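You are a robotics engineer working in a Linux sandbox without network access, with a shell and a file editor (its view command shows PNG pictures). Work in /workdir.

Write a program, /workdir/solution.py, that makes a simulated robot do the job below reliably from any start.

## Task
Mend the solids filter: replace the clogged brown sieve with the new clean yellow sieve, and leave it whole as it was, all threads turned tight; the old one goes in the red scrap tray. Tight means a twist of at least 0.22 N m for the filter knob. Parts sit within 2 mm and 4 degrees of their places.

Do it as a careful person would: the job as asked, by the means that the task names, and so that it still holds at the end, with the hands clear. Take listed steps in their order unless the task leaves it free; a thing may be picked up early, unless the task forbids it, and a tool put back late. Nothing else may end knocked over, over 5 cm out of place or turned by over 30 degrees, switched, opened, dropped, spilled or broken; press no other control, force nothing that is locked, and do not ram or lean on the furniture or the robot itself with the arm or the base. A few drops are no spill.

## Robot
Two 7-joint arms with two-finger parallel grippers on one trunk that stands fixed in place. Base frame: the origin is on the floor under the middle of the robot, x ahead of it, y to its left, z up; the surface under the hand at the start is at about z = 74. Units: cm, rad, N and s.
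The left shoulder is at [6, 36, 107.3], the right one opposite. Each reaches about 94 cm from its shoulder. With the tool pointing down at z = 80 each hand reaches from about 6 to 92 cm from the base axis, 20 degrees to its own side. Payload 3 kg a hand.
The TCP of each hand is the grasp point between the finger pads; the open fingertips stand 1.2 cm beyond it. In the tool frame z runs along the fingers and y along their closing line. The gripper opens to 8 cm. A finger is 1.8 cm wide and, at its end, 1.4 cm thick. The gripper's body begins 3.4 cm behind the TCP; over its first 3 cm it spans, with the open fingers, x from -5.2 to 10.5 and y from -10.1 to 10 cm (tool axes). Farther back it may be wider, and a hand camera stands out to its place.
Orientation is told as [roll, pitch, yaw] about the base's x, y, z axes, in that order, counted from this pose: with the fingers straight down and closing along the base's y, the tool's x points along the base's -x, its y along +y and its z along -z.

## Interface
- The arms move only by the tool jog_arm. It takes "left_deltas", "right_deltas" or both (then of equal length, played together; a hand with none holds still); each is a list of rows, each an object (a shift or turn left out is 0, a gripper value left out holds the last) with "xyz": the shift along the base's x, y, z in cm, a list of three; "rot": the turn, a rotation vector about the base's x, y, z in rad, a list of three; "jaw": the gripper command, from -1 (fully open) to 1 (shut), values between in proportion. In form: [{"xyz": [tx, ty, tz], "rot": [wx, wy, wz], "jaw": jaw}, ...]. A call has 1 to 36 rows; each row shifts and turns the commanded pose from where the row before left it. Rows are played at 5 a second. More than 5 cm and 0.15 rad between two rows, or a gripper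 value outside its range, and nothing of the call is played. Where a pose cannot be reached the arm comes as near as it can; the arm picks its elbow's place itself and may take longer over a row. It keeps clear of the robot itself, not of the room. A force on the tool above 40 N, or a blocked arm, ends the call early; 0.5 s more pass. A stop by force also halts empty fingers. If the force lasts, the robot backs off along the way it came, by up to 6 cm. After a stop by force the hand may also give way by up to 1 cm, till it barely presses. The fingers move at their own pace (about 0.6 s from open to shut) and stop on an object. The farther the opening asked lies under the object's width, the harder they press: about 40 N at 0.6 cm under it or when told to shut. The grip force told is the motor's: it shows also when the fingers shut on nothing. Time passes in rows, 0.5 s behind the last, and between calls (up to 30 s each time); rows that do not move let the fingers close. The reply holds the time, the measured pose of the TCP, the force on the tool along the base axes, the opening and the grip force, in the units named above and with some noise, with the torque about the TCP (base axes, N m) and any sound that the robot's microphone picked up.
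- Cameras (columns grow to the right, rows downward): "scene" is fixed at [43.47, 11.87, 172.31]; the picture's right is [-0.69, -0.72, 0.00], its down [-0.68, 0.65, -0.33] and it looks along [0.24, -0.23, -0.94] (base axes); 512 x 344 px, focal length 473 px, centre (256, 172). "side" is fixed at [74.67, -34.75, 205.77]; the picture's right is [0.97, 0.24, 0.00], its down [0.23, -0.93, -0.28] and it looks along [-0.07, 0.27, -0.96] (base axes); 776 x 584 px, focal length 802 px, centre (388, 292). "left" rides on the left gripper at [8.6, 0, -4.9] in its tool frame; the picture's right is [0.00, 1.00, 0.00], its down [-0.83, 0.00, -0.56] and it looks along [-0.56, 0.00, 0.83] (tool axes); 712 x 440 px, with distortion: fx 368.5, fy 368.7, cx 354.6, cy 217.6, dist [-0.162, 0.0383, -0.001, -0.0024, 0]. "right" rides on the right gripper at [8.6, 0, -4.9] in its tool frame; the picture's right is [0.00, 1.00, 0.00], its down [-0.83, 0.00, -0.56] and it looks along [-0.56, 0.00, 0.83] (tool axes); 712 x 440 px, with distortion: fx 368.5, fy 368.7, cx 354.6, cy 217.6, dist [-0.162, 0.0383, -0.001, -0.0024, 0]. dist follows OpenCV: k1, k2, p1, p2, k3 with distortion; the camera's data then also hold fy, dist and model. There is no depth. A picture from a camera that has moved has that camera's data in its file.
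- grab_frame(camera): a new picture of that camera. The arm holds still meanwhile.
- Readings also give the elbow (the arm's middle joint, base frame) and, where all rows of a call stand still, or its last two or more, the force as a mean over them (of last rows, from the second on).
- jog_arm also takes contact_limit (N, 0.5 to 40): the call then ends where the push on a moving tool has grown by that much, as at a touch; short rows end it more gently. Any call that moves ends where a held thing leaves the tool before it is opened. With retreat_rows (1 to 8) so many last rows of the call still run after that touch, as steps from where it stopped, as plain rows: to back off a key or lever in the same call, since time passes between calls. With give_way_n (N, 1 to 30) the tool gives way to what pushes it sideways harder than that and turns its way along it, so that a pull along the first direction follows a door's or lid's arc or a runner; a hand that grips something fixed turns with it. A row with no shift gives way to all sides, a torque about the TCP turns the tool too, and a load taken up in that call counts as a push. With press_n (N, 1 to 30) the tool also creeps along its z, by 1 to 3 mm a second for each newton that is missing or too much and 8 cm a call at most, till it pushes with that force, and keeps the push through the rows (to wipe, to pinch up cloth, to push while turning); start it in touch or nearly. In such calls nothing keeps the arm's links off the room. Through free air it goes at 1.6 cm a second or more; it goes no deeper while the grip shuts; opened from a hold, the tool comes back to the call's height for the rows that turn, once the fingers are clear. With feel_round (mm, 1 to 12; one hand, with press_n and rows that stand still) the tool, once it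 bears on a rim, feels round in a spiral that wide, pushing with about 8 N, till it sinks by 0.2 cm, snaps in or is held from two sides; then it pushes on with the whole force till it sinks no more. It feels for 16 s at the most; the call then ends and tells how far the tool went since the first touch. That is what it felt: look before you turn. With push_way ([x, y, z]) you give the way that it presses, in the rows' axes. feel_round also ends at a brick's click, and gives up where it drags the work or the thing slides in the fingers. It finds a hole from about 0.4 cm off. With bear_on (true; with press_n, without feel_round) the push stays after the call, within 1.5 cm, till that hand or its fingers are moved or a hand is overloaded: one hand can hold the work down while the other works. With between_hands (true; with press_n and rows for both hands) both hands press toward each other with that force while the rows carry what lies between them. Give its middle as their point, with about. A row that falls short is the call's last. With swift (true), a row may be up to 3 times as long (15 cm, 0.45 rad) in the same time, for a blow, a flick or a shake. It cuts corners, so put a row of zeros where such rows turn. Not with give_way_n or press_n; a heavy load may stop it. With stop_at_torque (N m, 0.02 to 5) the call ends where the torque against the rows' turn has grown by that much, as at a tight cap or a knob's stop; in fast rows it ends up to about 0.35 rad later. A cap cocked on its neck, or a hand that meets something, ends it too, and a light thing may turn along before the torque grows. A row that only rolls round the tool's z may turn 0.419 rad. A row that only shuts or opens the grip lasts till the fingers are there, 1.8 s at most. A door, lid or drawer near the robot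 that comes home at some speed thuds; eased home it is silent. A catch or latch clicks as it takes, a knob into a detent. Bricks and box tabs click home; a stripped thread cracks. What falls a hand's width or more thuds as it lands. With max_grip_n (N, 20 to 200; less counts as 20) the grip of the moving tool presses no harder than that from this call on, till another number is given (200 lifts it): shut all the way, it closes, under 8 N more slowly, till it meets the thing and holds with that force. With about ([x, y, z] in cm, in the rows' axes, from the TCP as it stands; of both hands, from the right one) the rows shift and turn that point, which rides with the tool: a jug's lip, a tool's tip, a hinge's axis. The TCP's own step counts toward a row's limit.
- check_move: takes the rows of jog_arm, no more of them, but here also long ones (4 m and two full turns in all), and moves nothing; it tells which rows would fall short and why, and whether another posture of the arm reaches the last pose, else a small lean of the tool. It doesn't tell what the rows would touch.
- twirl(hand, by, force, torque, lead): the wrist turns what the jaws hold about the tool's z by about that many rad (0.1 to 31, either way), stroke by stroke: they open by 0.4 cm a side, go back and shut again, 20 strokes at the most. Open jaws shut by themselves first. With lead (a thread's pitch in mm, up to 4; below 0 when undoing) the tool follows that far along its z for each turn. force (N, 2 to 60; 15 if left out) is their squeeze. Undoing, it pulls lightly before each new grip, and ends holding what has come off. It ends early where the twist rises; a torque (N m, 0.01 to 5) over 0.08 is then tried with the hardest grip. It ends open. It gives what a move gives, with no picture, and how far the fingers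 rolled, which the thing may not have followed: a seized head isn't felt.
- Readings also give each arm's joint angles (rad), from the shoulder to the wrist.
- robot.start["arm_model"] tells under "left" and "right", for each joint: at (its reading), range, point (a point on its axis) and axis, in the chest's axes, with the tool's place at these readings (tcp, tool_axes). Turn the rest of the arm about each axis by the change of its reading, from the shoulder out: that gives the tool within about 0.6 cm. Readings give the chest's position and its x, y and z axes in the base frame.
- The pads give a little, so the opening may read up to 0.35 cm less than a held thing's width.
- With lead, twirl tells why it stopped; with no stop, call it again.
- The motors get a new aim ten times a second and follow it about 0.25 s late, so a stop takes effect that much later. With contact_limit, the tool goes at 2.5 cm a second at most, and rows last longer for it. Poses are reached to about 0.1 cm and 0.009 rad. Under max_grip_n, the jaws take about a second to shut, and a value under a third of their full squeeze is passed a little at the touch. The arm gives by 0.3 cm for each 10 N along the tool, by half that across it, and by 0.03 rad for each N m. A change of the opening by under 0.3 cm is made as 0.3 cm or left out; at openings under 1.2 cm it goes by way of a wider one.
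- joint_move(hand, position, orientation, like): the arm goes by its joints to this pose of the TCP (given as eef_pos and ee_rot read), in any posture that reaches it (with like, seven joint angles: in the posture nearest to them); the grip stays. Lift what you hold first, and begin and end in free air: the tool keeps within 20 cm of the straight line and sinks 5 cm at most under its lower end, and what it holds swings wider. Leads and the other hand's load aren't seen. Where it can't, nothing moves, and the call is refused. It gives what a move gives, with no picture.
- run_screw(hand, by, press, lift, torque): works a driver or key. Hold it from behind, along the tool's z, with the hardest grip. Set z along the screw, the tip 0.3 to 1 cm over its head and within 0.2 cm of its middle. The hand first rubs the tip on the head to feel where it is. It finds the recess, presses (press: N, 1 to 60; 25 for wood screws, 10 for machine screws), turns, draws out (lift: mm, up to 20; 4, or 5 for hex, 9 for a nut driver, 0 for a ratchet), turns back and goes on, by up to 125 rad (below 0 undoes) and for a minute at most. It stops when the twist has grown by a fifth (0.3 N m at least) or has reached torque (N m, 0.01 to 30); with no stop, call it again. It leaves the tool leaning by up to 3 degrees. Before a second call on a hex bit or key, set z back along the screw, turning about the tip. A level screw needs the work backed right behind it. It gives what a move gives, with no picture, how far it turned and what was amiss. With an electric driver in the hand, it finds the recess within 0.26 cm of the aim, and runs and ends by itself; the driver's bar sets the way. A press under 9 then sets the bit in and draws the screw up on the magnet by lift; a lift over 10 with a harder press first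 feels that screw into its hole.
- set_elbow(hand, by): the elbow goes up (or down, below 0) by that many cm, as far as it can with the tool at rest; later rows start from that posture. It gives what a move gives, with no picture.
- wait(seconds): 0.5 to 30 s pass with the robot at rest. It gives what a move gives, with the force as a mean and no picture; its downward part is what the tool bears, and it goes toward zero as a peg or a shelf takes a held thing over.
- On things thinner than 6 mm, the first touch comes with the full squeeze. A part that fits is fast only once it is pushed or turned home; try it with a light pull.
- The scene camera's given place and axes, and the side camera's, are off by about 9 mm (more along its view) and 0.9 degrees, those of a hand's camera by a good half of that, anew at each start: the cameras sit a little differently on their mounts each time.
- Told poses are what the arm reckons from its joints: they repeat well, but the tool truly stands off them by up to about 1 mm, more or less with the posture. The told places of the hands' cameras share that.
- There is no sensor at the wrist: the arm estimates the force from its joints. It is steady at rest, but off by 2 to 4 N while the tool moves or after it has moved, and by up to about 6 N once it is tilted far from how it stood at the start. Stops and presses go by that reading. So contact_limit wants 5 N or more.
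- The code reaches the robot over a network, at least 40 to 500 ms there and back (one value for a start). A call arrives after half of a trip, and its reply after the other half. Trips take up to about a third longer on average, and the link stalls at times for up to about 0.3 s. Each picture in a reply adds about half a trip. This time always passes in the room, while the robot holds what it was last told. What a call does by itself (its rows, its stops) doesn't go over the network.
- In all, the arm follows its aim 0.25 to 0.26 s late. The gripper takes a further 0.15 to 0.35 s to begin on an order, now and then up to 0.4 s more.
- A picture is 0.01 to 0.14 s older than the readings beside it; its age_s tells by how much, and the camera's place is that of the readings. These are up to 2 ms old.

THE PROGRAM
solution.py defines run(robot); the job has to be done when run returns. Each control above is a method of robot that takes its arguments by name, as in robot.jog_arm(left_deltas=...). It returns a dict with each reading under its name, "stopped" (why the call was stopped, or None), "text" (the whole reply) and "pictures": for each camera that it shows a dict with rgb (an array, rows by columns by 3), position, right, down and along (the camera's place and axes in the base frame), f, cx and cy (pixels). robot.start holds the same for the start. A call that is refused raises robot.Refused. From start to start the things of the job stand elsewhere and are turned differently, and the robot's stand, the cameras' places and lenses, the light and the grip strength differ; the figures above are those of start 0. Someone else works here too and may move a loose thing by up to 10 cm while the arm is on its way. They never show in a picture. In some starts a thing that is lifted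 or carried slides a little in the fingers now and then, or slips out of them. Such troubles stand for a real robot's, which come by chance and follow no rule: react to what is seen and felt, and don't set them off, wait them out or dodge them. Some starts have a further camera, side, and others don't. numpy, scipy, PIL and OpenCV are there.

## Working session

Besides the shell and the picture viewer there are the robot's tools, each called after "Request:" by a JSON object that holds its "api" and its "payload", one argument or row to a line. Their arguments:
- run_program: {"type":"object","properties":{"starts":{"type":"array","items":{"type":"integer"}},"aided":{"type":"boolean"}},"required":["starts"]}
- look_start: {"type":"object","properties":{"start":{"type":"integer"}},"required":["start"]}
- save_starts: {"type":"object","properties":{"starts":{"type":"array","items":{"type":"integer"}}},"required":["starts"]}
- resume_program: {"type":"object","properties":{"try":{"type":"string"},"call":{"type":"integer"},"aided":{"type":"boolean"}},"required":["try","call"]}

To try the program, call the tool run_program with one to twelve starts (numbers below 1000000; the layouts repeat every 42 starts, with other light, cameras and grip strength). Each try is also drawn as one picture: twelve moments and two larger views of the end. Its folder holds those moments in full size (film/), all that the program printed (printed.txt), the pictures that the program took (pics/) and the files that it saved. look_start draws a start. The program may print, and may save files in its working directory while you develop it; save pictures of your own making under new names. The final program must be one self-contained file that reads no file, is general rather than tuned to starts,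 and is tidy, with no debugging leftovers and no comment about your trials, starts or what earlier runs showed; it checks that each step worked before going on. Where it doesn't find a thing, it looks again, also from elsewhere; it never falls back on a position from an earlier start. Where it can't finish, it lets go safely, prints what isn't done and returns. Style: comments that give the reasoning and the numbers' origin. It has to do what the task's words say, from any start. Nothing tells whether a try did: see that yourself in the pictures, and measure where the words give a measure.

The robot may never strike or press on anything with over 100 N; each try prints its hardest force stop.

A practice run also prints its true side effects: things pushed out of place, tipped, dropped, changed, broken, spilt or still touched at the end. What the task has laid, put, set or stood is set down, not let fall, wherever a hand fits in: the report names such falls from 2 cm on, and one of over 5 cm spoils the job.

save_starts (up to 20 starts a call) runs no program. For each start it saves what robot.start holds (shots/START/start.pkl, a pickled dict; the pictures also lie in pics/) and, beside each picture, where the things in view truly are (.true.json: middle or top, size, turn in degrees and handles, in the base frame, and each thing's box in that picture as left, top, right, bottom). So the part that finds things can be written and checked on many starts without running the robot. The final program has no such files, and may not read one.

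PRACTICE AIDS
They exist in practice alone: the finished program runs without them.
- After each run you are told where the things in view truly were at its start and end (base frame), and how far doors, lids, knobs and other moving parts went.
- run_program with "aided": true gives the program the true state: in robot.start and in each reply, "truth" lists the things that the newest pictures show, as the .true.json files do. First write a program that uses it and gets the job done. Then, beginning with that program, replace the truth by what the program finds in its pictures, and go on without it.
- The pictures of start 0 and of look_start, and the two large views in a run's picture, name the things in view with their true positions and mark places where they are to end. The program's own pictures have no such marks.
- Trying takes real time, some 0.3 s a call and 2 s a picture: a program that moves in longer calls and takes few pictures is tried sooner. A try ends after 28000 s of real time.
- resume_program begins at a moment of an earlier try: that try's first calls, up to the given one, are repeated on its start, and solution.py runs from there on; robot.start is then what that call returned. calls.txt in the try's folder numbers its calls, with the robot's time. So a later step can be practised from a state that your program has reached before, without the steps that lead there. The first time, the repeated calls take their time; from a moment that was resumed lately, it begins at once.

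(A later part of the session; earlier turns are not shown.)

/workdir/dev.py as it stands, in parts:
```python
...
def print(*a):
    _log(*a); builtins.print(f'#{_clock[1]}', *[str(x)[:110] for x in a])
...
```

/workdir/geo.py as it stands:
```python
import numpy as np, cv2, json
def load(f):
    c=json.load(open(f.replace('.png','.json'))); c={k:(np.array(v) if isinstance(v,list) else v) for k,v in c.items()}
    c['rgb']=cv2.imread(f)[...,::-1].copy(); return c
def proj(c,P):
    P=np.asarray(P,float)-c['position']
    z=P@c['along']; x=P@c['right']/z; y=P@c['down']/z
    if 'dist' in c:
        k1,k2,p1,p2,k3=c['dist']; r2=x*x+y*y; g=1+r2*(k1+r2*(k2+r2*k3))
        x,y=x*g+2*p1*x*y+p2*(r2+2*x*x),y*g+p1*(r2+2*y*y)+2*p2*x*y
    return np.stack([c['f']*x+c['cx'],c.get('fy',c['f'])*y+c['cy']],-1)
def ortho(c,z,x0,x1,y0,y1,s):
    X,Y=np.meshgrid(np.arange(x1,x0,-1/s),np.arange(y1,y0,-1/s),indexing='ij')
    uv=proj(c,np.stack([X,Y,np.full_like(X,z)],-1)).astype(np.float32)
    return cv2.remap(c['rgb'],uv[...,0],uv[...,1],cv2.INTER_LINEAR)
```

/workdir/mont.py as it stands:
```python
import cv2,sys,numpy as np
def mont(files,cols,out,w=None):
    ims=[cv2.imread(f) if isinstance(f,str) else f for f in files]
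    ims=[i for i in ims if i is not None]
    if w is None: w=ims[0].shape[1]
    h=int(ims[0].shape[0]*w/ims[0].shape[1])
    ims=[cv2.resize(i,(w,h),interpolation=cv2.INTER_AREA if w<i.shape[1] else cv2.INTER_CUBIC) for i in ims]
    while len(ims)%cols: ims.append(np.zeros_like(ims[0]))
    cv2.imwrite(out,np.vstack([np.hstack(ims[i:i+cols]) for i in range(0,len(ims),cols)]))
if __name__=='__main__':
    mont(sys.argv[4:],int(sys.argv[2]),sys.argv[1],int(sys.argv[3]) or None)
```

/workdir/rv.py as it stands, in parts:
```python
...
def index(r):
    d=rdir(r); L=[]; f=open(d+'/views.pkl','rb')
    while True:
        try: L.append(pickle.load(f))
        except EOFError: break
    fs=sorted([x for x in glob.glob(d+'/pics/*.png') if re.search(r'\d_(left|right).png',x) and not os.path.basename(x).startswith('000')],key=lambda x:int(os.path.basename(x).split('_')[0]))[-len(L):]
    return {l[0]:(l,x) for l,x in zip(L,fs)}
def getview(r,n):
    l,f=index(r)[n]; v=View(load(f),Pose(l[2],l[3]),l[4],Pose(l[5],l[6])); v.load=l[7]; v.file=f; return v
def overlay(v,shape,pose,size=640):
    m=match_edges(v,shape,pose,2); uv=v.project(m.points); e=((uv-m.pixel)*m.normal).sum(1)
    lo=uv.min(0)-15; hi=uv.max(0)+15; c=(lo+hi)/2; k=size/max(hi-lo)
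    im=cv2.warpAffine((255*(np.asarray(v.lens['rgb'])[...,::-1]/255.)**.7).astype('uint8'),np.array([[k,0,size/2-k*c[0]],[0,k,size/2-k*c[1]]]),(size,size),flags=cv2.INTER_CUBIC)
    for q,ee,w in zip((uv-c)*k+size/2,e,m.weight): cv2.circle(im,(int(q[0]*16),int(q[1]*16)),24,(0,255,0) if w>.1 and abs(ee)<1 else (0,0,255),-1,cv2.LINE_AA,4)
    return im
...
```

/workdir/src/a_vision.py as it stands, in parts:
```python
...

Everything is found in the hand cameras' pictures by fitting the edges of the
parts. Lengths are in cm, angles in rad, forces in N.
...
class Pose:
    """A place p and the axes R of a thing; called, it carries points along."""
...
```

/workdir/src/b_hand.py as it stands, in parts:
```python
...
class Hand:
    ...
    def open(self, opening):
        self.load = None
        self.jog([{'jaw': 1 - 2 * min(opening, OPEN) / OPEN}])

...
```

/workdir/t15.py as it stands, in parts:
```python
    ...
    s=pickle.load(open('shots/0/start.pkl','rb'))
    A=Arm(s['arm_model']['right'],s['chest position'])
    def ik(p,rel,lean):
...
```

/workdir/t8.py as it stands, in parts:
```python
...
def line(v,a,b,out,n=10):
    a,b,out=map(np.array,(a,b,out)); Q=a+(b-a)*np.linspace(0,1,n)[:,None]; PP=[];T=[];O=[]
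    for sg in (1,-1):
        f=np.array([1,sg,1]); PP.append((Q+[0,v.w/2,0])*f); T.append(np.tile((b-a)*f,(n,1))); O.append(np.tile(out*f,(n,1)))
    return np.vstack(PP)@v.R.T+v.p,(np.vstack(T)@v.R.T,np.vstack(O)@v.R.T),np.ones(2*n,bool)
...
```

```bash
cd /workdir && python3 - <<'E'
import cv2,glob,numpy as np,pickle,json
ims=[]
for k in (1,6,17,21,8,10,12,2):
    s=pickle.load(open(f'shots/{k}/start.pkl','rb'))
    # top-down rectification at table height from all cameras
    X,Y=np.meshgrid(np.arange(-10,130,.4),np.arange(90,-90,-.4)); P=np.stack([X,Y,np.full_like(X,74)],-1)
    acc=np.zeros(X.shape+(3,),np.uint8)
    for c in ('left','right','scene','side'):
        p=s['pictures'].get(c)
        if not p: continue
        d=P-np.array(p['position']); z=d@np.array(p['along']); x=d@np.array(p['right'])/z; y=d@np.array(p['down'])/z
        if p.get('dist') is not None:
            k1,k2=p['dist'][:2]; r2=x*x+y*y; x,y=x*(1+k1*r2+k2*r2*r2),y*(1+k1*r2+k2*r2*r2)
        u=(p['f']*x+p['cx']).astype('f4'); v=(p['f']*y+p['cy']).astype('f4'); im=np.asarray(p['rgb'])
        ok=(z>0)&(u>0)&(v>0)&(u<im.shape[1]-1)&(v<im.shape[0]-1)
        acc[ok]=cv2.remap(im,u,v,cv2.INTER_LINEAR)[ok]
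    for yy in (-60,0,60): cv2.line(acc,(0,int((90-yy)/.4)),(349,int((90-yy)/.4)),(255,0,255),1)
    cv2.putText(acc,str(k),(5,20),0,.7,(255,255,0),2)
    ims.append(acc[...,::-1])
cv2.imwrite('v/a.png',np.vstack([np.hstack(ims[:4]),np.hstack(ims[4:])]))
E
```

```text
(no output)
```

View /workdir/v/a.png

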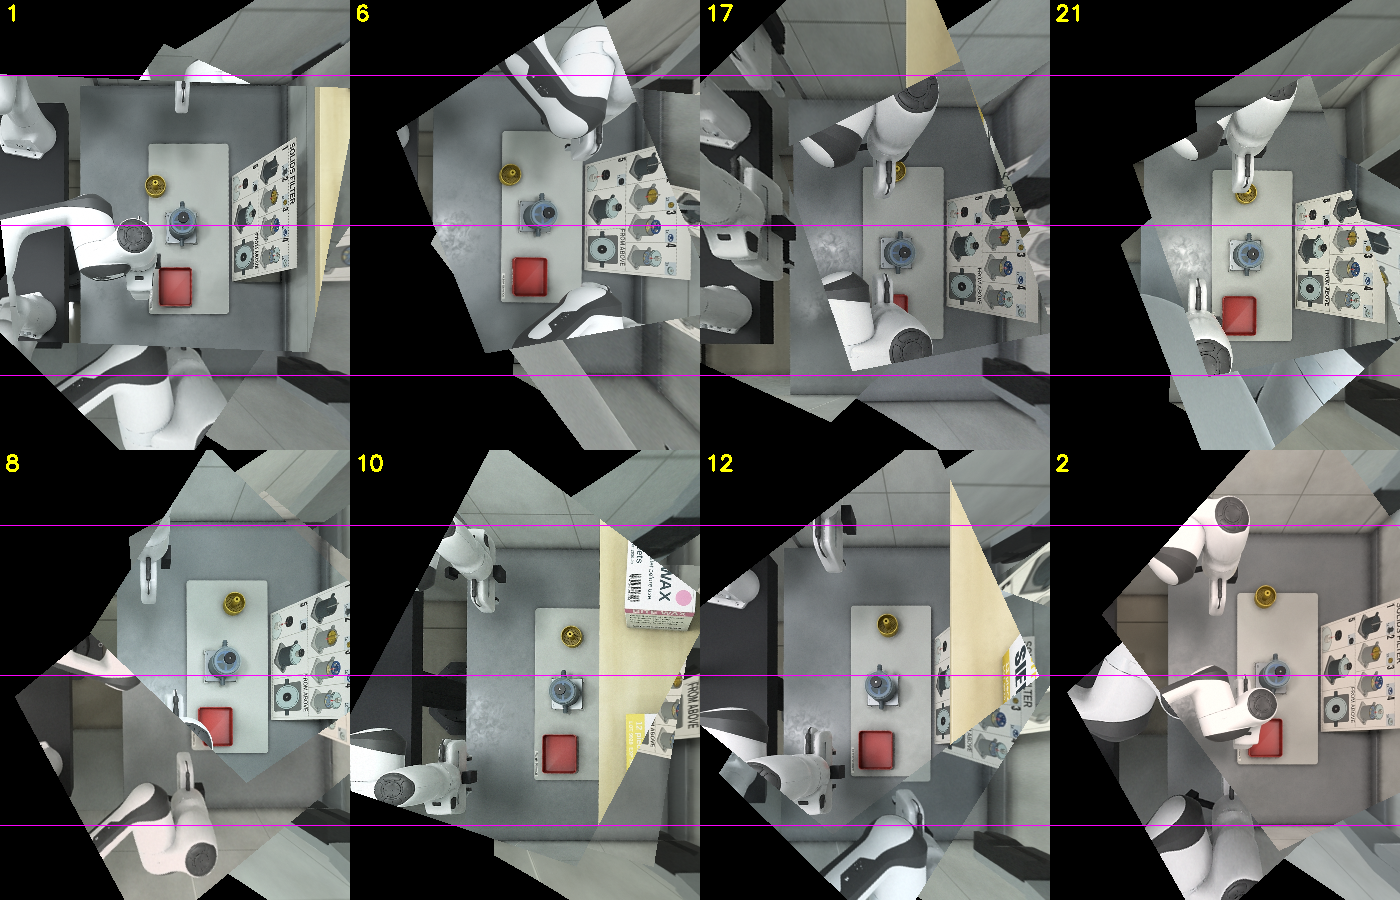

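```bash
cd /workdir && cat rv.py; grep -h "search.*tray" runs/019_start{1,3,6,11,14,22,37}/printed.txt | cut -c1-170 | head -50
```

```text
import sys,glob,pickle,re,os
exec(''.join(open(f'/workdir/src/{n}.py').read() for n in ('a_vision','b_hand','c_job')))
from geo import load
from mont import mont
np.set_printoptions(precision=3,suppress=True,linewidth=200)
def rdir(r):
    a, _, b = str(r).partition('/'); return glob.glob(f'/workdir/runs/{int(a):03d}_start{b or "*"}')[0]
def index(r):
    d=rdir(r); L=[]; f=open(d+'/views.pkl','rb')
    while True:
        try: L.append(pickle.load(f))
        except EOFError: break
    fs=sorted([x for x in glob.glob(d+'/pics/*.png') if re.search(r'\d_(left|right).png',x) and not os.path.basename(x).startswith('000')],key=lambda x:int(os.path.basename(x).split('_')[0]))[-len(L):]
    return {l[0]:(l,x) for l,x in zip(L,fs)}
def getview(r,n):
    l,f=index(r)[n]; v=View(load(f),Pose(l[2],l[3]),l[4],Pose(l[5],l[6])); v.load=l[7]; v.file=f; return v
def overlay(v,shape,pose,size=640):
    m=match_edges(v,shape,pose,2); uv=v.project(m.points); e=((uv-m.pixel)*m.normal).sum(1)
    lo=uv.min(0)-15; hi=uv.max(0)+15; c=(lo+hi)/2; k=size/max(hi-lo)
    im=cv2.warpAffine((255*(np.asarray(v.lens['rgb'])[...,::-1]/255.)**.7).astype('uint8'),np.array([[k,0,size/2-k*c[0]],[0,k,size/2-k*c[1]]]),(size,size),flags=cv2.INTER_CUBIC)
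    for q,ee,w in zip((uv-c)*k+size/2,e,m.weight): cv2.circle(im,(int(q[0]*16),int(q[1]*16)),24,(0,255,0) if w>.1 and abs(ee)<1 else (0,0,255),-1,cv2.LINE_AA,4)
    return im
if __name__=='__main__':
    ims=[]
    for a in sys.argv[1:]:
        if ':' in a: r,a=a.split(':')
        im=cv2.imread(index(r)[int(a)][1]); cv2.putText(im,f'{r}:{a}',(5,20),0,.7,(255,0,255),2); ims.append(im)
    mont(ims,min(3,len(ims)),'/workdir/v/a.png',660)
  30.5 #25     search view scrap tray [63.1 -1.5 75. ] 38 0.40 -> <[52.63  9.53 75.  ] y2.385 t0.000> s0.10 
  30.5 #25     search view scrap tray [63.1 -1.5 75. ] 38 0.40 -> <[ 60.54 -25.28  75.03] y-0.001 t0.000> s0.88 
 251.1 #162    search view162 scrap tray [ 60.55 -25.28  75.  ] 12.80 0.40 -> <[ 57.93 -24.96  75.04] y-0.001 t0.000> s0.82 
 285.1 #182    search view182 scrap tray [ 57.95 -24.96  75.  ] 1.50 0.40 -> <[ 58.45 -25.    75.05] y3.141 t0.000> s0.57 
 298.3 #188    search view188 scrap tray [ 57.95 -24.96  75.  ] 1.50 0.40 -> <[ 59.49 -25.16  75.05] y0.052 t0.000> s1.00 
  29.6 #25     search view scrap tray [ 78.09 -11.52  74.96] 38 0.40 -> <[ 75.81 -35.67  74.67] y3.127 t0.000> s1.00 
 225.2 #154    search view154 scrap tray [ 75.56 -35.38  74.96] 12.80 0.40 -> <[ 72.9  -35.03  75.01] y0.001 t0.000> s0.73 
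 256.4 #174    search view174 scrap tray [ 72.92 -35.03  74.96] 1.50 0.40 -> <[ 73.42 -35.    74.99] y0.001 t0.000> s0.57 
 267.9 #180    search view180 scrap tray [ 72.92 -35.03  74.96] 1.50 0.40 -> <[ 73.42 -35.02  75.  ] y-0.000 t0.000> s0.55 
 273.2 #186     search view186 scrap tray [ 72.92 -35.03  74.96] 12.80 0.40 -> <[ 75.6  -35.02  74.98] y0.001 t0.000> s1.00 
 281.3 #191    search view191 scrap tray [ 75.6  -35.02  74.96] 1.50 0.40 -> <[ 75.57 -35.03  75.  ] y0.000 t0.000> s1.00 
  29.2 #25     search view scrap tray [63.08  3.43 75.06] 38 0.40 -> <[90.63 17.89 75.1 ] y1.579 t0.000> s0.33 
  29.2 #25     search view scrap tray [63.08  3.43 75.06] 38 0.40 -> <[ 60.37 -20.32  74.87] y0.010 t0.000> s1.00 
 275.6 #190    search view190 scrap tray [ 60.3  -20.36  74.95] 12.80 0.40 -> <[ 57.96 -20.13  74.99] y0.006 t0.000> s0.82 
 309.4 #211    search view211 scrap tray [ 57.97 -20.13  74.95] 1.50 0.40 -> <[ 59.5  -20.13  75.01] y-3.137 t0.000> s0.58 
 315.4 #217     search view217 scrap tray [ 57.97 -20.13  74.95] 12.80 0.40 -> <[ 60.62 -20.09  74.98] y0.005 t0.000> s1.00 
 324.0 #222    search view222 scrap tray [ 60.62 -20.09  74.95] 1.50 0.40 -> <[ 60.55 -20.13  75.01] y0.005 t0.000> s0.96 
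  30.9 #25     search view scrap tray [68.11 -6.51 74.95] 38 0.40 -> <[54.32  2.18 74.94] y2.331 t0.000> s0.15 
  30.9 #25     search view scrap tray [68.11 -6.51 74.95] 38 0.40 -> <[ 65.09 -29.86  74.9 ] y0.002 t0.000> s0.84 
 233.9 #151    search view151 scrap tray [ 65.05 -29.86  74.95] 12.80 0.40 -> <[ 63.01 -30.01  74.99] y0.000 t0.000> s0.83 
 267.0 #171    search view171 scrap tray [ 63.04 -30.01  74.95] 1.50 0.40 -> <[ 63.54 -30.    74.99] y0.000 t0.000> s0.59 
 278.6 #177    search view177 scrap tray [ 63.04 -30.01  74.95] 1.50 0.40 -> <[ 64.55 -30.01  75.01] y0.002 t0.000> s0.65 
 285.1 #183     search view183 scrap tray [ 63.04 -30.01  74.95] 12.80 0.40 -> <[ 65.56 -29.99  74.97] y0.003 t0.000> s1.00 
 293.6 #188    search view188 scrap tray [ 65.56 -29.99  74.95] 1.50 0.40 -> <[ 65.5  -30.01  75.01] y0.002 t0.000> s1.00 
  35.0 #29     search view4 scrap tray [78.11 -1.49 74.98] 38 0.40 -> <[ 75.53 -25.79  74.35] y0.000 t0.000> s0.89 
 239.9 #161    search view161 scrap tray [ 74.91 -25.35  74.98] 12.80 0.40 -> <[ 72.94 -24.99  75.02] y0.003 t0.000> s0.77 
 273.7 #183    search view183 scrap tray [ 72.96 -24.99  74.98] 1.50 0.40 -> <[ 73.46 -25.03  75.02] y0.003 t0.000> s0.59 
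 284.6 #189    search view189 scrap tray [ 72.96 -24.99  74.98] 1.50 0.40 -> <[ 73.46 -25.03  75.03] y0.003 t0.000> s0.58 
 295.5 #195    search view195 scrap tray [ 72.96 -24.99  74.98] 1.50 0.40 -> <[ 73.46 -25.01  75.03] y0.002 t0.000> s0.56 
 307.0 #201    search view201 scrap tray [ 72.96 -24.99  74.98] 1.50 0.40 -> <[ 73.46 -25.    75.03] y0.003 t0.000> s0.59 
 318.0 #207    search view207 scrap tray [ 72.96 -24.99  74.98] 1.50 0.40 -> <[ 74.46 -24.99  75.02] y0.003 t0.000> s0.60 
 323.8 #213     search view213 scrap tray [ 72.96 -24.99  74.98] 12.80 0.40 -> <[ 75.61 -24.98  75.02] y0.003 t0.000> s1.00 
 332.0 #218    search view218 scrap tray [ 75.61 -24.98  74.98] 1.50 0.40 -> <[ 75.58 -25.01  75.02] y0.003 t0.000> s1.00 
  31.5 #25     search view scrap tray [ 73.1  -11.6   74.96] 38 0.40 -> <[ 76.1  -35.43  75.02] y1.565 t0.000> s0.28 
  31.5 #25     search view scrap tray [ 73.1  -11.6   74.96] 38 0.40 -> <[ 70.71 -35.04  75.17] y-0.003 t0.000> s0.96 
 237.1 #150    search view150 scrap tray [ 70.89 -35.06  74.96] 12.80 0.40 -> <[ 68.06 -35.08  74.99] y-0.007 t0.000> s0.83 
 273.7 #172    search view172 scrap tray [ 68.07 -35.08  74.96] 1.50 0.40 -> <[ 69.62 -35.12  75.  ] y-0.006 t0.000> s0.63 
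 279.6 #178     search view178 scrap tray [ 68.07 -35.08  74.96] 12.80 0.40 -> <[ 70.65 -35.12  75.  ] y-0.006 t0.000> s1.00 
 288.5 #183    search view183 scrap tray [ 70.65 -35.11  74.96] 1.50 0.40 -> <[ 70.57 -35.08  75.01] y-0.006 t0.000> s1.00 
  28.0 #25     search view scrap tray [78.1  -6.51 74.98] 38 0.40 -> <[ 75.04 -30.98  74.73] y-0.009 t0.000> s0.82 
 227.8 #160    search view160 scrap tray [ 74.81 -30.7   74.98] 12.80 0.40 -> <[ 72.85 -30.02  75.04] y-0.001 t0.000> s0.70 
 259.6 #181    search view181 scrap tray [ 72.89 -30.02  74.98] 1.50 0.40 -> <[ 73.39 -30.02  75.04] y-0.001 t0.000> s0.53 
 265.5 #187     search view187 scrap tray [ 72.89 -30.02  74.98] 12.80 0.40 -> <[ 75.62 -30.02  75.01] y-0.001 t0.000> s1.00 
 273.2 #192    search view192 scrap tray [ 75.62 -30.02  74.98] 1.50 0.40 -> <[ 75.58 -30.02  75.05] y-0.000 t0.000> s1.00 
```

```bash
cd /workdir && cat > t16.py <<'E'
from rv import *
ims=[]
for r,n,p in (('19/1',162,(60.6,-25,75)),('19/1',162,(57.93,-24.96,75)),('19/1',182,(60.6,-25,75))):
    v=getview(r,n); ims.append(overlay(v,TRAY,Pose(p),520)); print(fit([v],TRAY,Pose(p),(1,1,.4,0,0,.2)))
cv2.imwrite('v/a.png',np.hstack(ims))
E
python3 t16.py; python3 rv.py 19/1:162; cp v/a.png v/b.png; python3 t16.py >/dev/null
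```

```text
Fit(pose=<rv.Pose object at 0x7f39855a9850>, support=np.float64(0.6875))
Fit(pose=<rv.Pose object at 0x7f39855aa9f0>, support=np.float64(0.8))
Fit(pose=<rv.Pose object at 0x7f39855aab10>, support=np.float64(0.9402985074626866))
```

View /workdir/v/a.png

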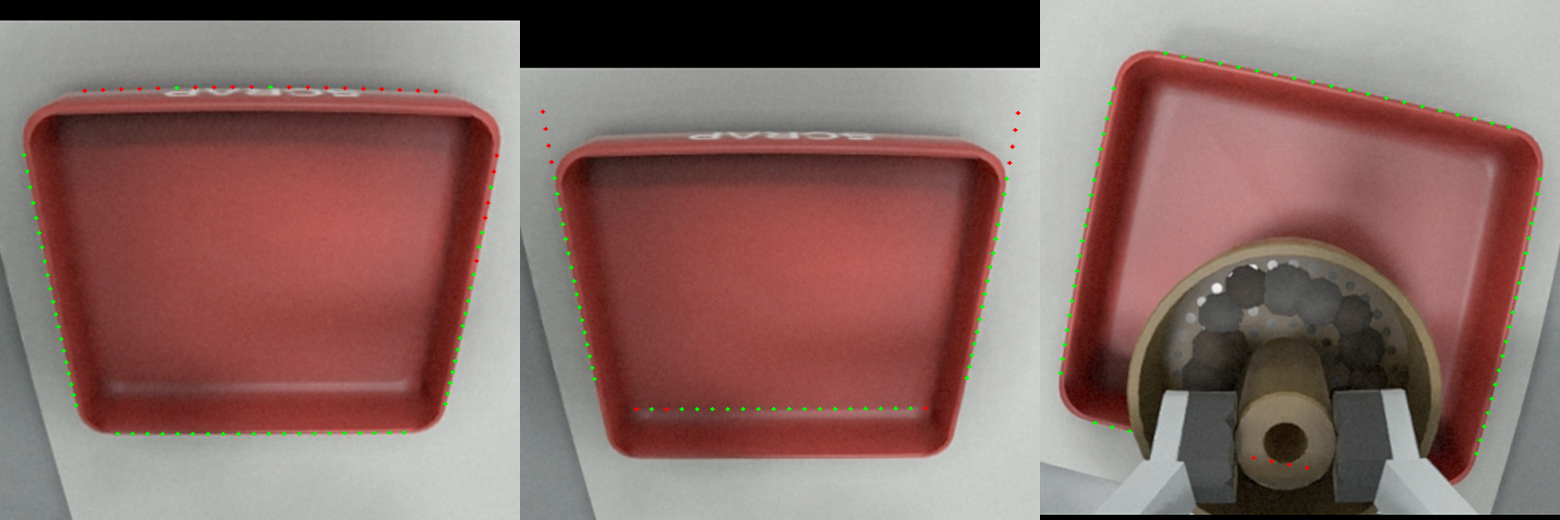

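```bash
cd /workdir && grep -h -B2 "yellow sieve does not show on its seat" runs/019_start{3,4,5,6,11,18,22,37}/printed.txt | cut -c1-170 | head -40;  grep -n -B6 -m1 "no longer made" runs/019_start{0,2,5}/printed.txt | cut -c1-190; tail -30 runs/019_start0/printed.txt | cut -c1-200
```

```text
 344.0 #236    search view236 brown sieve [ 78.08 -11.52  77.36] 0.30 0.30 -> <[ 78.12 -11.54  77.23] y0.000 t0.000> s0.84 
 344.0 #236   seated view236 yellow sieve -> None 
Setback: the yellow sieve does not show on its seat.
--
 427.9 #272    search view272 brown sieve [78.09  3.45 77.45] 0.30 0.30 -> <[78.13  3.45 77.27] y0.000 t0.000> s0.85 
 427.9 #272   seated view272 yellow sieve -> None 
Setback: the yellow sieve does not show on its seat.
--
 389.2 #256    search view256 brown sieve [73.12  3.54 77.42] 0.30 0.30 -> <[73.19  3.51 77.25] y0.000 t0.000> s0.83 
 389.2 #256   seated view256 yellow sieve -> None 
Setback: the yellow sieve does not show on its seat.
--
 461.6 #320    search view320 brown sieve [63.1   3.45 77.35] 0.30 0.30 -> <[63.11  3.39 77.33] y0.000 t0.000> s0.94 
 461.6 #320   seated view320 yellow sieve -> None 
Setback: the yellow sieve does not show on its seat.
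--
 360.5 #234    search view234 brown sieve [68.1  -6.51 77.35] 0.30 0.30 -> <[68.1  -6.52 77.24] y0.000 t0.000> s0.87 
 360.5 #234   seated view234 yellow sieve -> None 
Setback: the yellow sieve does not show on its seat.
--
 432.6 #243    search view243 brown sieve [78.06 -1.57 77.4 ] 0.30 0.30 -> <[78.07 -1.59 77.26] y0.000 t0.000> s0.78 
 432.6 #243   seated view243 yellow sieve -> None 
Setback: the yellow sieve does not show on its seat.
--
 409.1 #269    search view269 brown sieve [ 73.16 -11.57  77.49] 0.30 0.30 -> <[ 73.23 -11.63  77.37] y0.000 t0.000> s0.91 
 409.1 #269   seated view269 yellow sieve -> None 
Setback: the yellow sieve does not show on its seat.
--
 348.2 #254    search view254 brown sieve [78.08 -6.53 77.41] 0.30 0.30 -> <[78.09 -6.49 77.26] y0.000 t0.000> s0.88 
 348.2 #254   seated view254 yellow sieve -> None 
Setback: the yellow sieve does not show on its seat.
runs/019_start0/printed.txt-321- 810.5 #437       TRUE clear filter lid [68.1, -1.5, 84.5] -91.0 0
runs/019_start0/printed.txt-322- 810.5 #437       TRUE filter knob [68.1, -1.5, 87.0] -128.0 180
runs/019_start0/printed.txt-323- 810.5 #437       TRUE solids filter bowl [68.1, -1.5, 81.2] -91.0 0
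runs/019_start0/printed.txt-324- 810.5 #437    search view437 filter [68.11 -1.42 74.97] 0.80 0.02 -> <[68.11 -1.47 74.97] y0.231 t0.000> s0.49 
runs/019_start0/printed.txt-325- 813.6 #441    search view441 filter [68.11 -1.42 74.97] 4 0.02 -> <[67.9  -1.47 74.97] y0.118 t0.000> s0.31 
runs/019_start0/printed.txt-326- 816.8 #445    search view445 filter [68.11 -1.42 74.97] 12 0.02 -> <[67.96 -1.46 74.96] y0.114 t0.000> s0.48 
runs/019_start0/printed.txt:327:Setback: the filter is no longer made out.
--
runs/019_start2/printed.txt-253- 451.1 #329       TRUE clogged brown sieve [75.8, -25.0, 77.8] -104.0 0
runs/019_start2/printed.txt-254- 451.1 #329    search view329 filter [78.18 -1.53 75.02] 0.80 0.02 -> <[78.12 -1.52 75.01] y0.005 t0.000> s0.46 
runs/019_start2/printed.txt-255- 451.1 #330    unreachable right <[ 78.18  -1.53 100.42] y0.000 t0.000> -0.0 right hand would fall short: row 1, 2 (row 1: the arm is stretched; short by 2.4 
runs/019_start2/printed.txt-256- 460.1 #335    search view335 filter [78.18 -1.53 75.02] 4 0.02 -> <[78.15 -1.56 75.02] y0.003 t0.000> s0.51 
runs/019_start2/printed.txt-257- 460.1 #336    unreachable right <[ 78.18  -1.53 106.42] y0.000 t0.000> -0.0 right hand would fall short: row 28, 29 (row 28: the arm is stretched; short by 0
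runs/019_start2/printed.txt-258- 462.6 #340    search view340 filter [78.18 -1.53 75.02] 12 0.02 -> <[78.19 -1.55 75.02] y0.050 t0.000> s0.49 
runs/019_start2/printed.txt:259:Setback: the filter is no longer made out.
--
runs/019_start5/printed.txt-255- 505.6 #348        TRUE filter knob [73.1, 3.5, 87.7] -139.0 0
runs/019_start5/printed.txt-256- 505.6 #348    see_past_load -> view348 grasp [0.03  0.003 1.301] part <[73.12  3.5  86.96] y0.460 t0.003> up [ 0.002 -0.002] s[0.89, 0.91, 0.84]
runs/019_start5/printed.txt-257- 508.5 #350   > sight_filter 0.00
runs/019_start5/printed.txt-258- 511.2 #354    search view354 filter [73.17  3.49 75.02] 0.80 0.02 -> <[73.15  3.51 75.01] y0.428 t0.000> s0.51 
runs/019_start5/printed.txt-259- 514.0 #358    search view358 filter [73.17  3.49 75.02] 4 0.02 -> <[73.14  3.5  75.01] y0.217 t0.000> s0.55 
runs/019_start5/printed.txt-260- 516.9 #362    search view362 filter [73.17  3.49 75.02] 12 0.02 -> <[73.28  3.49 75.02] y0.435 t0.000> s0.42 
runs/019_start5/printed.txt:261:Setback: the filter is no longer made out.
1077.4 #652  > find_again
1081.2 #656    search view656 knob [68.08 -1.47 86.17] 0.30 0.30 -> <[68.09 -1.48 85.61] y0.098 t0.000> s0.83 
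1081.2 #656    search view656 knob [68.08 -1.47 86.57] 0.30 0.30 -> <[68.17 -1.5  86.66] y0.098 t0.000> s0.32 
1081.2 #656    search view656 knob [68.08 -1.47 86.97] 0.30 0.30 -> <[68.12 -1.49 86.74] y0.101 t0.000> s0.31 
1081.2 #656    search view656 knob [68.08 -1.47 87.37] 0.30 0.30 -> <[67.68 -1.35 87.7 ] y0.196 t0.000> s0.16 
1081.2 #656   seated view656 knob -> <[68.09 -1.48 85.61] y0.098 t0.000> 
1081.2 #656  > tighten
1081.2 #656   > sight_filter 0
1084.5 #660    search view660 filter [68.08 -1.47 74.97] 0.80 0.02 -> <[68.1  -1.44 74.97] y0.222 t0.000> s0.49 
1087.8 #664    search view664 filter [68.08 -1.47 74.97] 4 0.02 -> <[68.09 -1.47 74.97] y0.280 t0.000> s0.54 
1091.0 #668    search view668 filter [68.08 -1.47 74.97] 12 0.02 -> <[67.96 -1.46 74.96] y0.088 t0.000> s0.45 
Setback: the filter is no longer made out.
1091.0 #668  > back_off
1091.0 #668  > find_again
1094.7 #672    search view672 knob [68.08 -1.47 86.17] 0.30 0.30 -> <[68.11 -1.47 85.63] y0.096 t0.000> s0.82 
1094.7 #672    search view672 knob [68.08 -1.47 86.57] 0.30 0.30 -> <[68.22 -1.52 86.62] y0.046 t0.000> s0.30 
1094.7 #672    search view672 knob [68.08 -1.47 86.97] 0.30 0.30 -> <[68.14 -1.48 86.74] y0.092 t0.000> s0.29 
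1094.7 #672    search view672 knob [68.08 -1.47 87.37] 0.30 0.30 -> <[67.82 -1.38 87.62] y0.127 t0.000> s0.13 
1094.7 #672   seated view672 knob -> <[68.11 -1.47 85.63] y0.096 t0.000> 
1094.7 #672  > tighten
1094.7 #672   > sight_filter 0
1098.1 #676    search view676 filter [68.08 -1.47 74.97] 0.80 0.02 -> <[68.07 -1.47 74.97] y0.199 t0.000> s0.48 
1101.3 #680    search view680 filter [68.08 -1.47 74.97] 4 0.02 -> <[67.88 -1.47 74.96] y0.096 t0.000> s0.30 
1104.5 #684    search view684 filter [68.08 -1.47 74.97] 12 0.02 -> <[67.95 -1.46 74.96] y0.098 t0.000> s0.49 
Setback: the filter is no longer made out.
1104.5 #684  > leave
1104.5 #684   > back_off
1104.5 #684   > retire
Not done: the knob is not tight.
real s 1342 sim s 1108.3
```

```bash
cd /workdir && for f in $(grep -l "left the tool" runs/*/printed.txt); do echo "=== $f"; grep -n -B7 -A14 "left the tool" $f | grep -v "search\|hardest press of base, trunk or arm so far: [0-9]* N', 'stops so far: [0-9]*'\]" | cut -c1-190; done | head -150
```

```text
=== runs/013_start0/printed.txt
73- 174.9 #109    line_up <[68.04 -1.51 88.19] y0.000 t0.000> 0.07 -> None | at [68.0, -1.51, 88.23] [0.0, -0.003, 0.001] F[-1.3, 1.5, -0.2] T[-0.09, -0.1, 0.04] w4.7
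74- 177.2 #110    feel_to 86.02 0.30 7 -> False | at [68.0, -1.5, 85.94] [-0.001, -0.003, 0.001] F[-1.1, 2.5, -0.1] T[-0.2, -0.23, 0.0] w4.7
75- 179.0 #111    shut -> None | at [68.01, -1.5, 85.96] [0.0, -0.003, 0.001] F[-1.0, 2.5, 0.1] T[-0.22, -0.17, 0.01] w2.97
76- 179.0 #111   close_on right lid <[68.04 -1.51 82.82] y0.000 t0.000> <[68.04 -1.51 86.02] y0.000 t0.000> -> True 
77- 179.0 #111   > draw_off right
78- 182.1 #112    feel_to 91.62 0.50 20 -> False | at [68.01, -1.53, 91.59] [-0.001, -0.003, 0.001] F[0.1, 2.5, -0.3] T[-0.3, 0.07, -0.07] w2.97
79- 182.1 #112  > park right
80: 185.8 #115   !! jog_arm ['heard: thud', 'stopped in row 6 (right hand): the held thing left the tool; the commanded pose is now the measured one']
81-Traceback (most recent call last):
82-  File "<frozen runpy>", line 203, in _run_module_as_main
83-  File "<frozen runpy>", line 88, in _run_code
86-  File "solution.py", line 1115, in run
87-    t0 = time.time(); _run(_Spy(robot)); print('real s', round(time.time() - t0), 'sim s', _clock[0])
88-                      ~~~~^^^^^^^^^^^^^
89-  File "solution.py", line 1029, in run
90-    J.take_off_rod(main, part); J.park(main)
91-                                ~~~~~~^^^^^^
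92-  File "solution.py", line 1065, in g
93-    try: r = f(*a, **k)
94-             ~^^^^^^^^^
=== runs/013_start4/printed.txt
73- 183.8 #111   seated view111 lid -> <[78.06  3.45 82.86] y0.000 t0.000> 
74- 189.2 #115    line_up <[78.08  3.44 88.35] y0.000 t0.000> 0.07 -> None | at [78.09, 3.42, 88.44] [0.003, -0.002, 0.0] F[-1.3, -1.1, -0.2] T[0.1, -0.06, 0.15] w4.75
75- 191.6 #116    feel_to 86.08 0.30 7 -> False | at [78.05, 3.44, 86.08] [0.003, 0.0, 0.0] F[0.5, -1.2, 0.4] T[0.2, 0.06, 0.04] w4.75
76- 193.5 #117    shut -> None | at [78.04, 3.45, 86.08] [0.003, 0.0, 0.0] F[0.2, -1.1, 0.3] T[0.21, 0.02, 0.05] w2.96
77- 193.5 #117   close_on left lid <[78.08  3.44 82.88] y0.000 t0.000> <[78.08  3.44 86.08] y0.000 t0.000> -> True 
78- 193.5 #117   > draw_off left
79: 195.6 #118     !! jog_arm ['stopped in row 8 (left hand): the held thing left the tool; the commanded pose is now the measured one']
80-Traceback (most recent call last):
81-  File "<frozen runpy>", line 203, in _run_module_as_main
82-  File "<frozen runpy>", line 88, in _run_code
85-  File "solution.py", line 1115, in run
86-    t0 = time.time(); _run(_Spy(robot)); print('real s', round(time.time() - t0), 'sim s', _clock[0])
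87-                      ~~~~^^^^^^^^^^^^^
88-  File "solution.py", line 1029, in run
89-    J.take_off_rod(main, part); J.park(main)
90-    ~~~~~~~~~~~~~~^^^^^^^^^^^^
91-  File "solution.py", line 1065, in g
92-    try: r = f(*a, **k)
93-             ~^^^^^^^^^
=== runs/019_start0/printed.txt
48- 157.6 #91     line_up <[68.04 -1.49 88.21] y0.000 t0.000> 0.08 -> None | at [68.0, -1.44, 88.24] [0.004, 0.0, -1.011] F[1.5, 1.7, -2.1] T[-0.06, 0.16, 0.08] w5.18
49- 159.3 #92     shut -> None | at [68.01, -1.44, 88.26] [0.004, 0.0, -1.011] F[1.4, 1.7, -2.1] T[-0.05, 0.15, 0.08] w3.89
50- 164.2 #94      feel_to 88.97 0.15 7 -> False | at [68.01, -1.44, 88.9] [0.003, 0.007, -2.442] F[-0.3, 2.3, -1.0] T[-0.11, -0.04, 0.07] w3.89
51- 164.2 #94     comes_free 7 -> True 
52- 164.2 #94     > draw_off
53- 165.4 #95      feel_to 89.73 0.50 20 -> False | at [68.0, -1.41, 89.76] [0.003, 0.007, -2.442] F[-3.1, 2.8, -1.8] T[-0.17, -0.36, 0.02] w3.89
54- 165.4 #95   > park
55: 173.1 #98    !! jog_arm ['heard: thud', 'stopped in row 27 (right hand): the held thing left the tool; the commanded pose is now the measured one']
56-Setback: the knob has slipped out of the fingers.
57- 173.1 #98   > back_off
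58- 174.4 #99   > find_again
59- 174.4 #99    > locate knob 0.00
60- 177.4 #103       TRUE clean yellow sieve [58.2, 18.1, 77.4] -151.0 0
61- 177.4 #103       TRUE filter knob [52.0, -1.4, 74.8] -105.0 180
63- 177.4 #103    find_in view103 knob [45.87 -1.44 74.93] 12.80 -> <[51.64 -1.4  73.92] y0.000 t0.000> 
64- 177.4 #103  > take_off_rod lid
65- 177.4 #103   > sight_filter 0.00
68- 183.8 #109   seated view109 lid -> <[68.02 -1.43 82.81] y0.000 t0.000> 
69- 188.0 #112    line_up <[68.03 -1.42 88.25] y0.000 t0.000> 0.07 -> None | at [68.03, -1.42, 88.27] [-0.004, 0.0, -0.002] F[0.1, 3.6, -0.9] T[-0.34, -0.09, 0.02] w4.72
=== runs/019_start22/printed.txt
103- 216.0 #134    shut -> None | at [73.17, -11.56, 84.37] [0.0, 0.002, -0.002] F[0.6, 1.3, -1.3] T[-0.2, 0.09, 0.14] w2.31
104- 216.0 #134   close_on baffle <[ 73.12 -11.58  82.16] y0.002 t0.000> <[ 73.12 -11.58  84.36] y0.000 t0.000> -> None 
105- 217.7 #135    feel_to 85.07 0.15 12 -> False | at [73.15, -11.57, 85.11] [0.0, 0.002, -0.002] F[0.9, 0.6, -1.7] T[-0.15, 0.12, -0.08] w2.31
106- 217.7 #135   comes_free 12 -> True 
107- 217.7 #135   > draw_off
108- 220.8 #136    feel_to 90.66 0.50 20 -> False | at [73.1, -11.49, 90.64] [0.0, 0.002, -0.002] F[-0.4, 1.2, -2.7] T[-0.18, -0.13, 0.05] w2.31
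109- 220.8 #136  > park
110: 224.2 #139   !! jog_arm ['heard: thud', 'stopped in row 6 (right hand): the held thing left the tool; the commanded pose is now the measured one']
111-Setback: the baffle has slipped out of the fingers.
112- 224.2 #139  > back_off
113- 225.6 #140  > find_again
114- 225.6 #140   > locate baffle 0.00
115- 228.5 #144       TRUE blue baffle [51.9, -0.3, 74.9] -62.0 0
117- 228.5 #144    find_in view144 baffle [51.1   0.37 74.96] 12.80 -> <[51.96 -0.38 73.96] y0.479 t0.000> 
118- 228.5 #144  > locate scrap tray
120- 237.1 #150   find_in view150 scrap tray [ 70.89 -35.06  74.96] 12.80 -> <[ 68.07 -35.08  74.97] y-0.006 t0.000> 
121- 237.1 #150  > take_off_rod brown sieve
122- 237.1 #150   > sight_filter 0.58
--
176- 351.0 #226    feel_to 80.24 0.30 7 -> False | at [74.6, 12.31, 80.23] [-0.001, 0.572, 2.805] F[-2.3, 1.6, 0.6] T[-0.13, 0.05, 0.08] w4.6
177- 352.7 #227    shut -> None | at [74.6, 12.3, 80.24] [-0.001, 0.572, 2.805] F[-2.2, 1.5, 0.9] T[-0.12, 0.09, 0.08] w1.99
178- 352.7 #227   close_on yellow sieve <[74.77 12.27 75.09] y0.000 t0.000> <[74.58 12.33 80.24] y2.808 t0.580> -> None 
179- 354.0 #228  > fit_on
180- 354.0 #228   > thread_on [[ 0.68 -0.58  0.45]
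181- [-0.48 -0.82 -0.32]
182- [ 0.55  0.   -0.84]]
183: 355.5 #229    !! jog_arm ['heard: thud', 'stopped in row 3 (left hand): the held thing left the tool; the commanded pose is now the measured one']
184-Setback: the yellow sieve has slipped out of the fingers.
185- 355.5 #229  > back_off
186- 356.8 #230  > find_again
187- 356.8 #230   > locate yellow sieve 0.58
188- 360.6 #235       TRUE clean yellow sieve [74.8, 12.5, 77.4] -174.0 0
190- 360.6 #235    find_in view235 yellow sieve [74.55 12.31 75.09] 12.80 -> <[74.89 12.45 75.09] y0.000 t0.000> 
191- 360.6 #235  > take_loose yellow sieve
192- 360.6 #235   > locate yellow sieve 0.58
194- 363.9 #239    find_in view239 yellow sieve [74.89 12.45 75.09] 12.80 -> <[74.94 12.48 75.1 ] y0.000 t0.000> 
196- 370.4 #245   find_in view245 yellow sieve [74.94 12.48 75.1 ] 1.50 -> <[74.92 12.49 75.09] y0.000 t0.000> 
197- 371.9 #246    line_up <[74.73 12.56 83.75] y2.813 t0.580> 0.07 -> None | at [74.74, 12.6, 83.75] [-0.002, 0.578, 2.813] F[-1.5, 1.8, 0.6] T[-0.13, -0.02, -0.14] w4.49
--
462- 854.1 #574    feel_to 76.26 0.30 7 -> False | at [51.9, -0.3, 76.3] [0.0, 0.002, 0.001] F[-0.4, 1.0, 0.1] T[-0.05, -0.1, 0.23] w4.68
463- 855.9 #575    shut -> None | at [51.91, -0.31, 76.31] [-0.002, 0.002, 0.001] F[-0.4, 1.0, 0.2] T[-0.06, -0.09, 0.23] w2.16
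464- 855.9 #575   close_on baffle <[51.94 -0.32 74.06] y0.478 t0.000> <[51.94 -0.32 76.26] y0.000 t0.000> -> None 
465- 857.2 #576  > fit_on
466- 857.2 #576   > thread_on [[-0.89  0.46  0.  ]
467- [ 0.46  0.89  0.  ]
468- [ 0.    0.   -1.  ]]
469: 859.0 #577    !! jog_arm ['heard: thud', 'stopped in row 4 (right hand): the held thing left the tool; the commanded pose is now the measured one']
470-Setback: the baffle has slipped out of the fingers.
471- 859.0 #577  > back_off
472- 860.4 #578  > find_again
473- 860.4 #578   > locate baffle 0.00
474- 863.3 #582       TRUE blue baffle [51.1, 0.7, 74.9] -59.0 0
476- 863.3 #582    find_in view582 baffle [51.93 -0.34 75.09] 12.80 -> <[51.08  0.63 74.07] y0.529 t0.000> 
477- 863.3 #582  > take_loose baffle
478- 863.3 #582   > locate baffle 0.00
480- 866.7 #586    find_in view586 baffle [51.08  0.63 74.07] 12.80 -> <[51.06  0.63 74.07] y0.530 t0.000> 
482- 870.5 #590   find_in view590 baffle [51.06  0.63 74.07] 1.50 -> <[51.11  0.68 74.05] y0.530 t0.000> 
483- 872.0 #591    line_up <[51.11  0.68 79.78] y0.000 t0.000> 0.07 -> None | at [51.09, 0.66, 79.77] [0.005, 0.004, 0.002] F[-0.5, 1.4, -1.6] T[-0.17, -0.07, 0.01] w4.68
484- 875.1 #592    feel_to 76.25 0.30 7 -> False | at [51.09, 0.65, 76.33] [0.005, 0.004, 0.0] F[0.0, 0.3, -2.0] T[-0.19, 0.0, 0.12] w4.68
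485- 876.9 #593    shut -> None | at [51.07, 0.67, 76.33] [0.005, 0.004, 0.0] F[0.1, 0.1, -2.1] T[-0.17, 0.02, 0.13] w2.25
486- 876.9 #593   close_on baffle <[51.11  0.68 74.05] y0.530 t0.000> <[51.11  0.68 76.25] y0.000 t0.000> -> None 
487- 878.2 #594  > fit_on
488- 878.2 #594   > thread_on [[-0.86  0.5   0.  ]
489- [ 0.5   0.86  0.  ]
490- [ 0.    0.   -1.  ]]
491: 882.0 #596    !! jog_arm ['heard: thud', 'stopped in row 4 (right hand): the held thing left the tool; the commanded pose is now the measured one']
492-Setback: the baffle has slipped out of the fingers.
493- 882.0 #596  > back_off
494- 883.3 #597  > find_again
495- 883.3 #597   > locate baffle 0.00
496- 887.1 #602       TRUE blue baffle [60.8, -4.5, 75.9] -85.0 0
498- 887.1 #602    find_in view602 baffle [65.25 -7.11 75.09] 12.80 -> <[60.84 -4.59 75.07] y0.083 t0.000> 
499- 887.1 #602  > take_loose baffle
500- 887.1 #602   > locate baffle 0.00
502- 892.7 #608    find_in view608 baffle [60.84 -4.59 75.07] 12.80 -> <[60.81 -4.61 75.07] y0.084 t0.000> 
504- 896.4 #612   find_in view612 baffle [60.81 -4.61 75.07] 1.50 -> <[60.8  -4.56 75.07] y0.086 t0.000> 
505- 897.9 #613    line_up <[60.8  -4.56 80.78] y0.000 t0.000> 0.07 -> None | at [60.85, -4.52, 80.74] [0.0, 0.0, 0.007] F[-1.4, 1.3, -0.7] T[-0.2, -0.19, 0.23] w4.68
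=== runs/019_start4/printed.txt
170- 369.9 #230    feel_to 80.19 0.30 7 -> False | at [78.28, 30.63, 80.18] [0.0, 0.583, 3.065] F[-0.3, 1.0, -0.6] T[0.11, -0.05, -0.11] w4.6
171- 371.5 #231    shut -> None | at [78.27, 30.64, 80.16] [-0.001, 0.583, 3.065] F[-0.1, 1.1, -0.6] T[0.12, -0.04, -0.12] w2.06
172- 371.5 #231   close_on yellow sieve <[78.43 30.56 75.04] y0.000 t0.000> <[78.23 30.58 80.19] y3.067 t0.580> -> None 
173- 372.9 #232  > fit_on
174- 372.9 #232   > thread_on [[ 0.76 -0.41  0.5 ]
175- [-0.34 -0.91 -0.23]
```

```bash
cd /workdir && grep -n "view.* knob" runs/019_start0/printed.txt | sed -n 6,30p | cut -c1-160; python3 - <<'E'
from rv import *
I=index('19/0'); print(sorted(I))
E
```

```text
62: 177.4 #103     search view103 knob [45.87 -1.44 73.93] 12.80 0.40 -> <[52.   -1.41 73.31] y0.000 t0.000> s0.87 
63: 177.4 #103    find_in view103 knob [45.87 -1.44 74.93] 12.80 -> <[51.64 -1.4  73.92] y0.000 t0.000> 
234: 511.0 #336     search view336 knob [51.64 -1.4  73.97] 12.80 0.40 -> <[51.86 -1.41 73.63] y0.001 t0.000> s0.70 
235: 511.0 #336    find_in view336 knob [51.64 -1.4  73.92] 12.80 -> <[51.75 -1.4  73.97] y0.011 t0.000> 
236: 515.0 #340    search view340 knob [51.75 -1.4  73.97] 1.50 0.40 -> <[51.77 -1.43 73.75] y0.002 t0.000> s0.34 
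237: 515.0 #340    search view340 knob [51.75 -1.4  74.97] 1.50 0.40 -> <[51.03 -1.4  74.8 ] y0.019 t0.000> s0.32 
238: 515.0 #340   find_in view340 knob [51.75 -1.4  73.97] 1.50 -> None 
240: 518.4 #344     search view344 knob [51.75 -1.4  73.97] 12.80 0.40 -> <[51.9  -1.4  73.56] y0.517 t0.000> s0.75 
241: 518.4 #344    find_in view344 knob [51.75 -1.4  73.97] 12.80 -> <[51.77 -1.39 73.97] y0.516 t0.000> 
242: 522.3 #348    search view348 knob [51.77 -1.39 73.97] 1.50 0.40 -> <[52.45 -1.4  74.04] y0.519 t0.000> s0.37 
243: 522.3 #348    search view348 knob [51.77 -1.39 74.97] 1.50 0.40 -> <[51.07 -1.4  74.81] y0.036 t0.000> s0.27 
244: 522.3 #348   find_in view348 knob [51.77 -1.39 73.97] 1.50 -> None 
246: 525.9 #352     search view352 knob [51.77 -1.39 73.97] 12.80 0.40 -> <[51.89 -1.43 73.61] y0.012 t0.000> s0.78 
247: 525.9 #352    find_in view352 knob [51.77 -1.39 73.97] 12.80 -> <[51.77 -1.42 73.97] y0.025 t0.000> 
248: 529.8 #356    search view356 knob [51.77 -1.42 73.97] 1.50 0.40 -> <[52.46 -1.39 74.  ] y-0.002 t0.000> s0.38 
249: 529.8 #356    search view356 knob [51.77 -1.42 74.97] 1.50 0.40 -> <[51.05 -1.43 74.79] y0.051 t0.000> s0.30 
250: 529.8 #356   find_in view356 knob [51.77 -1.42 73.97] 1.50 -> None 
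252: 533.2 #360     search view360 knob [51.77 -1.42 73.97] 12.80 0.40 -> <[51.9  -1.41 73.59] y-0.005 t0.000> s0.72 
253: 533.2 #360    find_in view360 knob [51.77 -1.42 73.97] 12.80 -> <[51.77 -1.41 73.97] y0.002 t0.000> 
254: 537.2 #364    search view364 knob [51.77 -1.41 73.97] 1.50 0.40 -> <[52.46 -1.34 73.98] y0.000 t0.000> s0.36 
255: 537.2 #364    search view364 knob [51.77 -1.41 74.97] 1.50 0.40 -> <[50.89 -1.35 74.98] y0.495 t0.000> s0.28 
256: 537.2 #364   find_in view364 knob [51.77 -1.41 73.97] 1.50 -> None 
262: 548.2 #369     search view369 knob [51.77 -1.41 73.97] 12.80 0.40 -> <[51.89 -1.41 73.59] y-0.007 t0.000> s0.72 
263: 548.2 #369    find_in view369 knob [51.77 -1.41 73.97] 12.80 -> <[51.77 -1.43 73.97] y0.004 t0.000> 
266: 551.7 #373     search view373 knob [51.77 -1.43 73.97] 12.80 0.40 -> <[51.9  -1.4  73.59] y0.005 t0.000> s0.77 
[5, 9, 13, 17, 21, 25, 31, 103, 109, 121, 124, 135, 147, 150, 161, 167, 181, 192, 198, 202, 206, 210, 214, 218, 224, 230, 236, 242, 253, 266, 273, 277, 286, 298, 304, 308, 318, 330, 336, 340, 344, 348, 352, 356, 360, 364, 369, 373, 377, 381, 385, 389, 399, 407, 411, 415, 419, 437, 441, 445, 449, 453, 457, 468, 472, 476, 480, 484, 488, 492, 496, 500, 504, 515, 519, 523, 527, 531, 535, 539, 543, 547, 551, 555, 559, 563, 567, 580, 584, 588, 592, 596, 600, 604, 608, 612, 616, 620, 624, 628, 632, 636, 640, 644, 648, 652, 656, 660, 664, 668, 672, 676, 680, 684]
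```

```bash
cd /workdir && python3 rv.py 19/0:103 340 407 437 31 656
```

```text
(no output)
```

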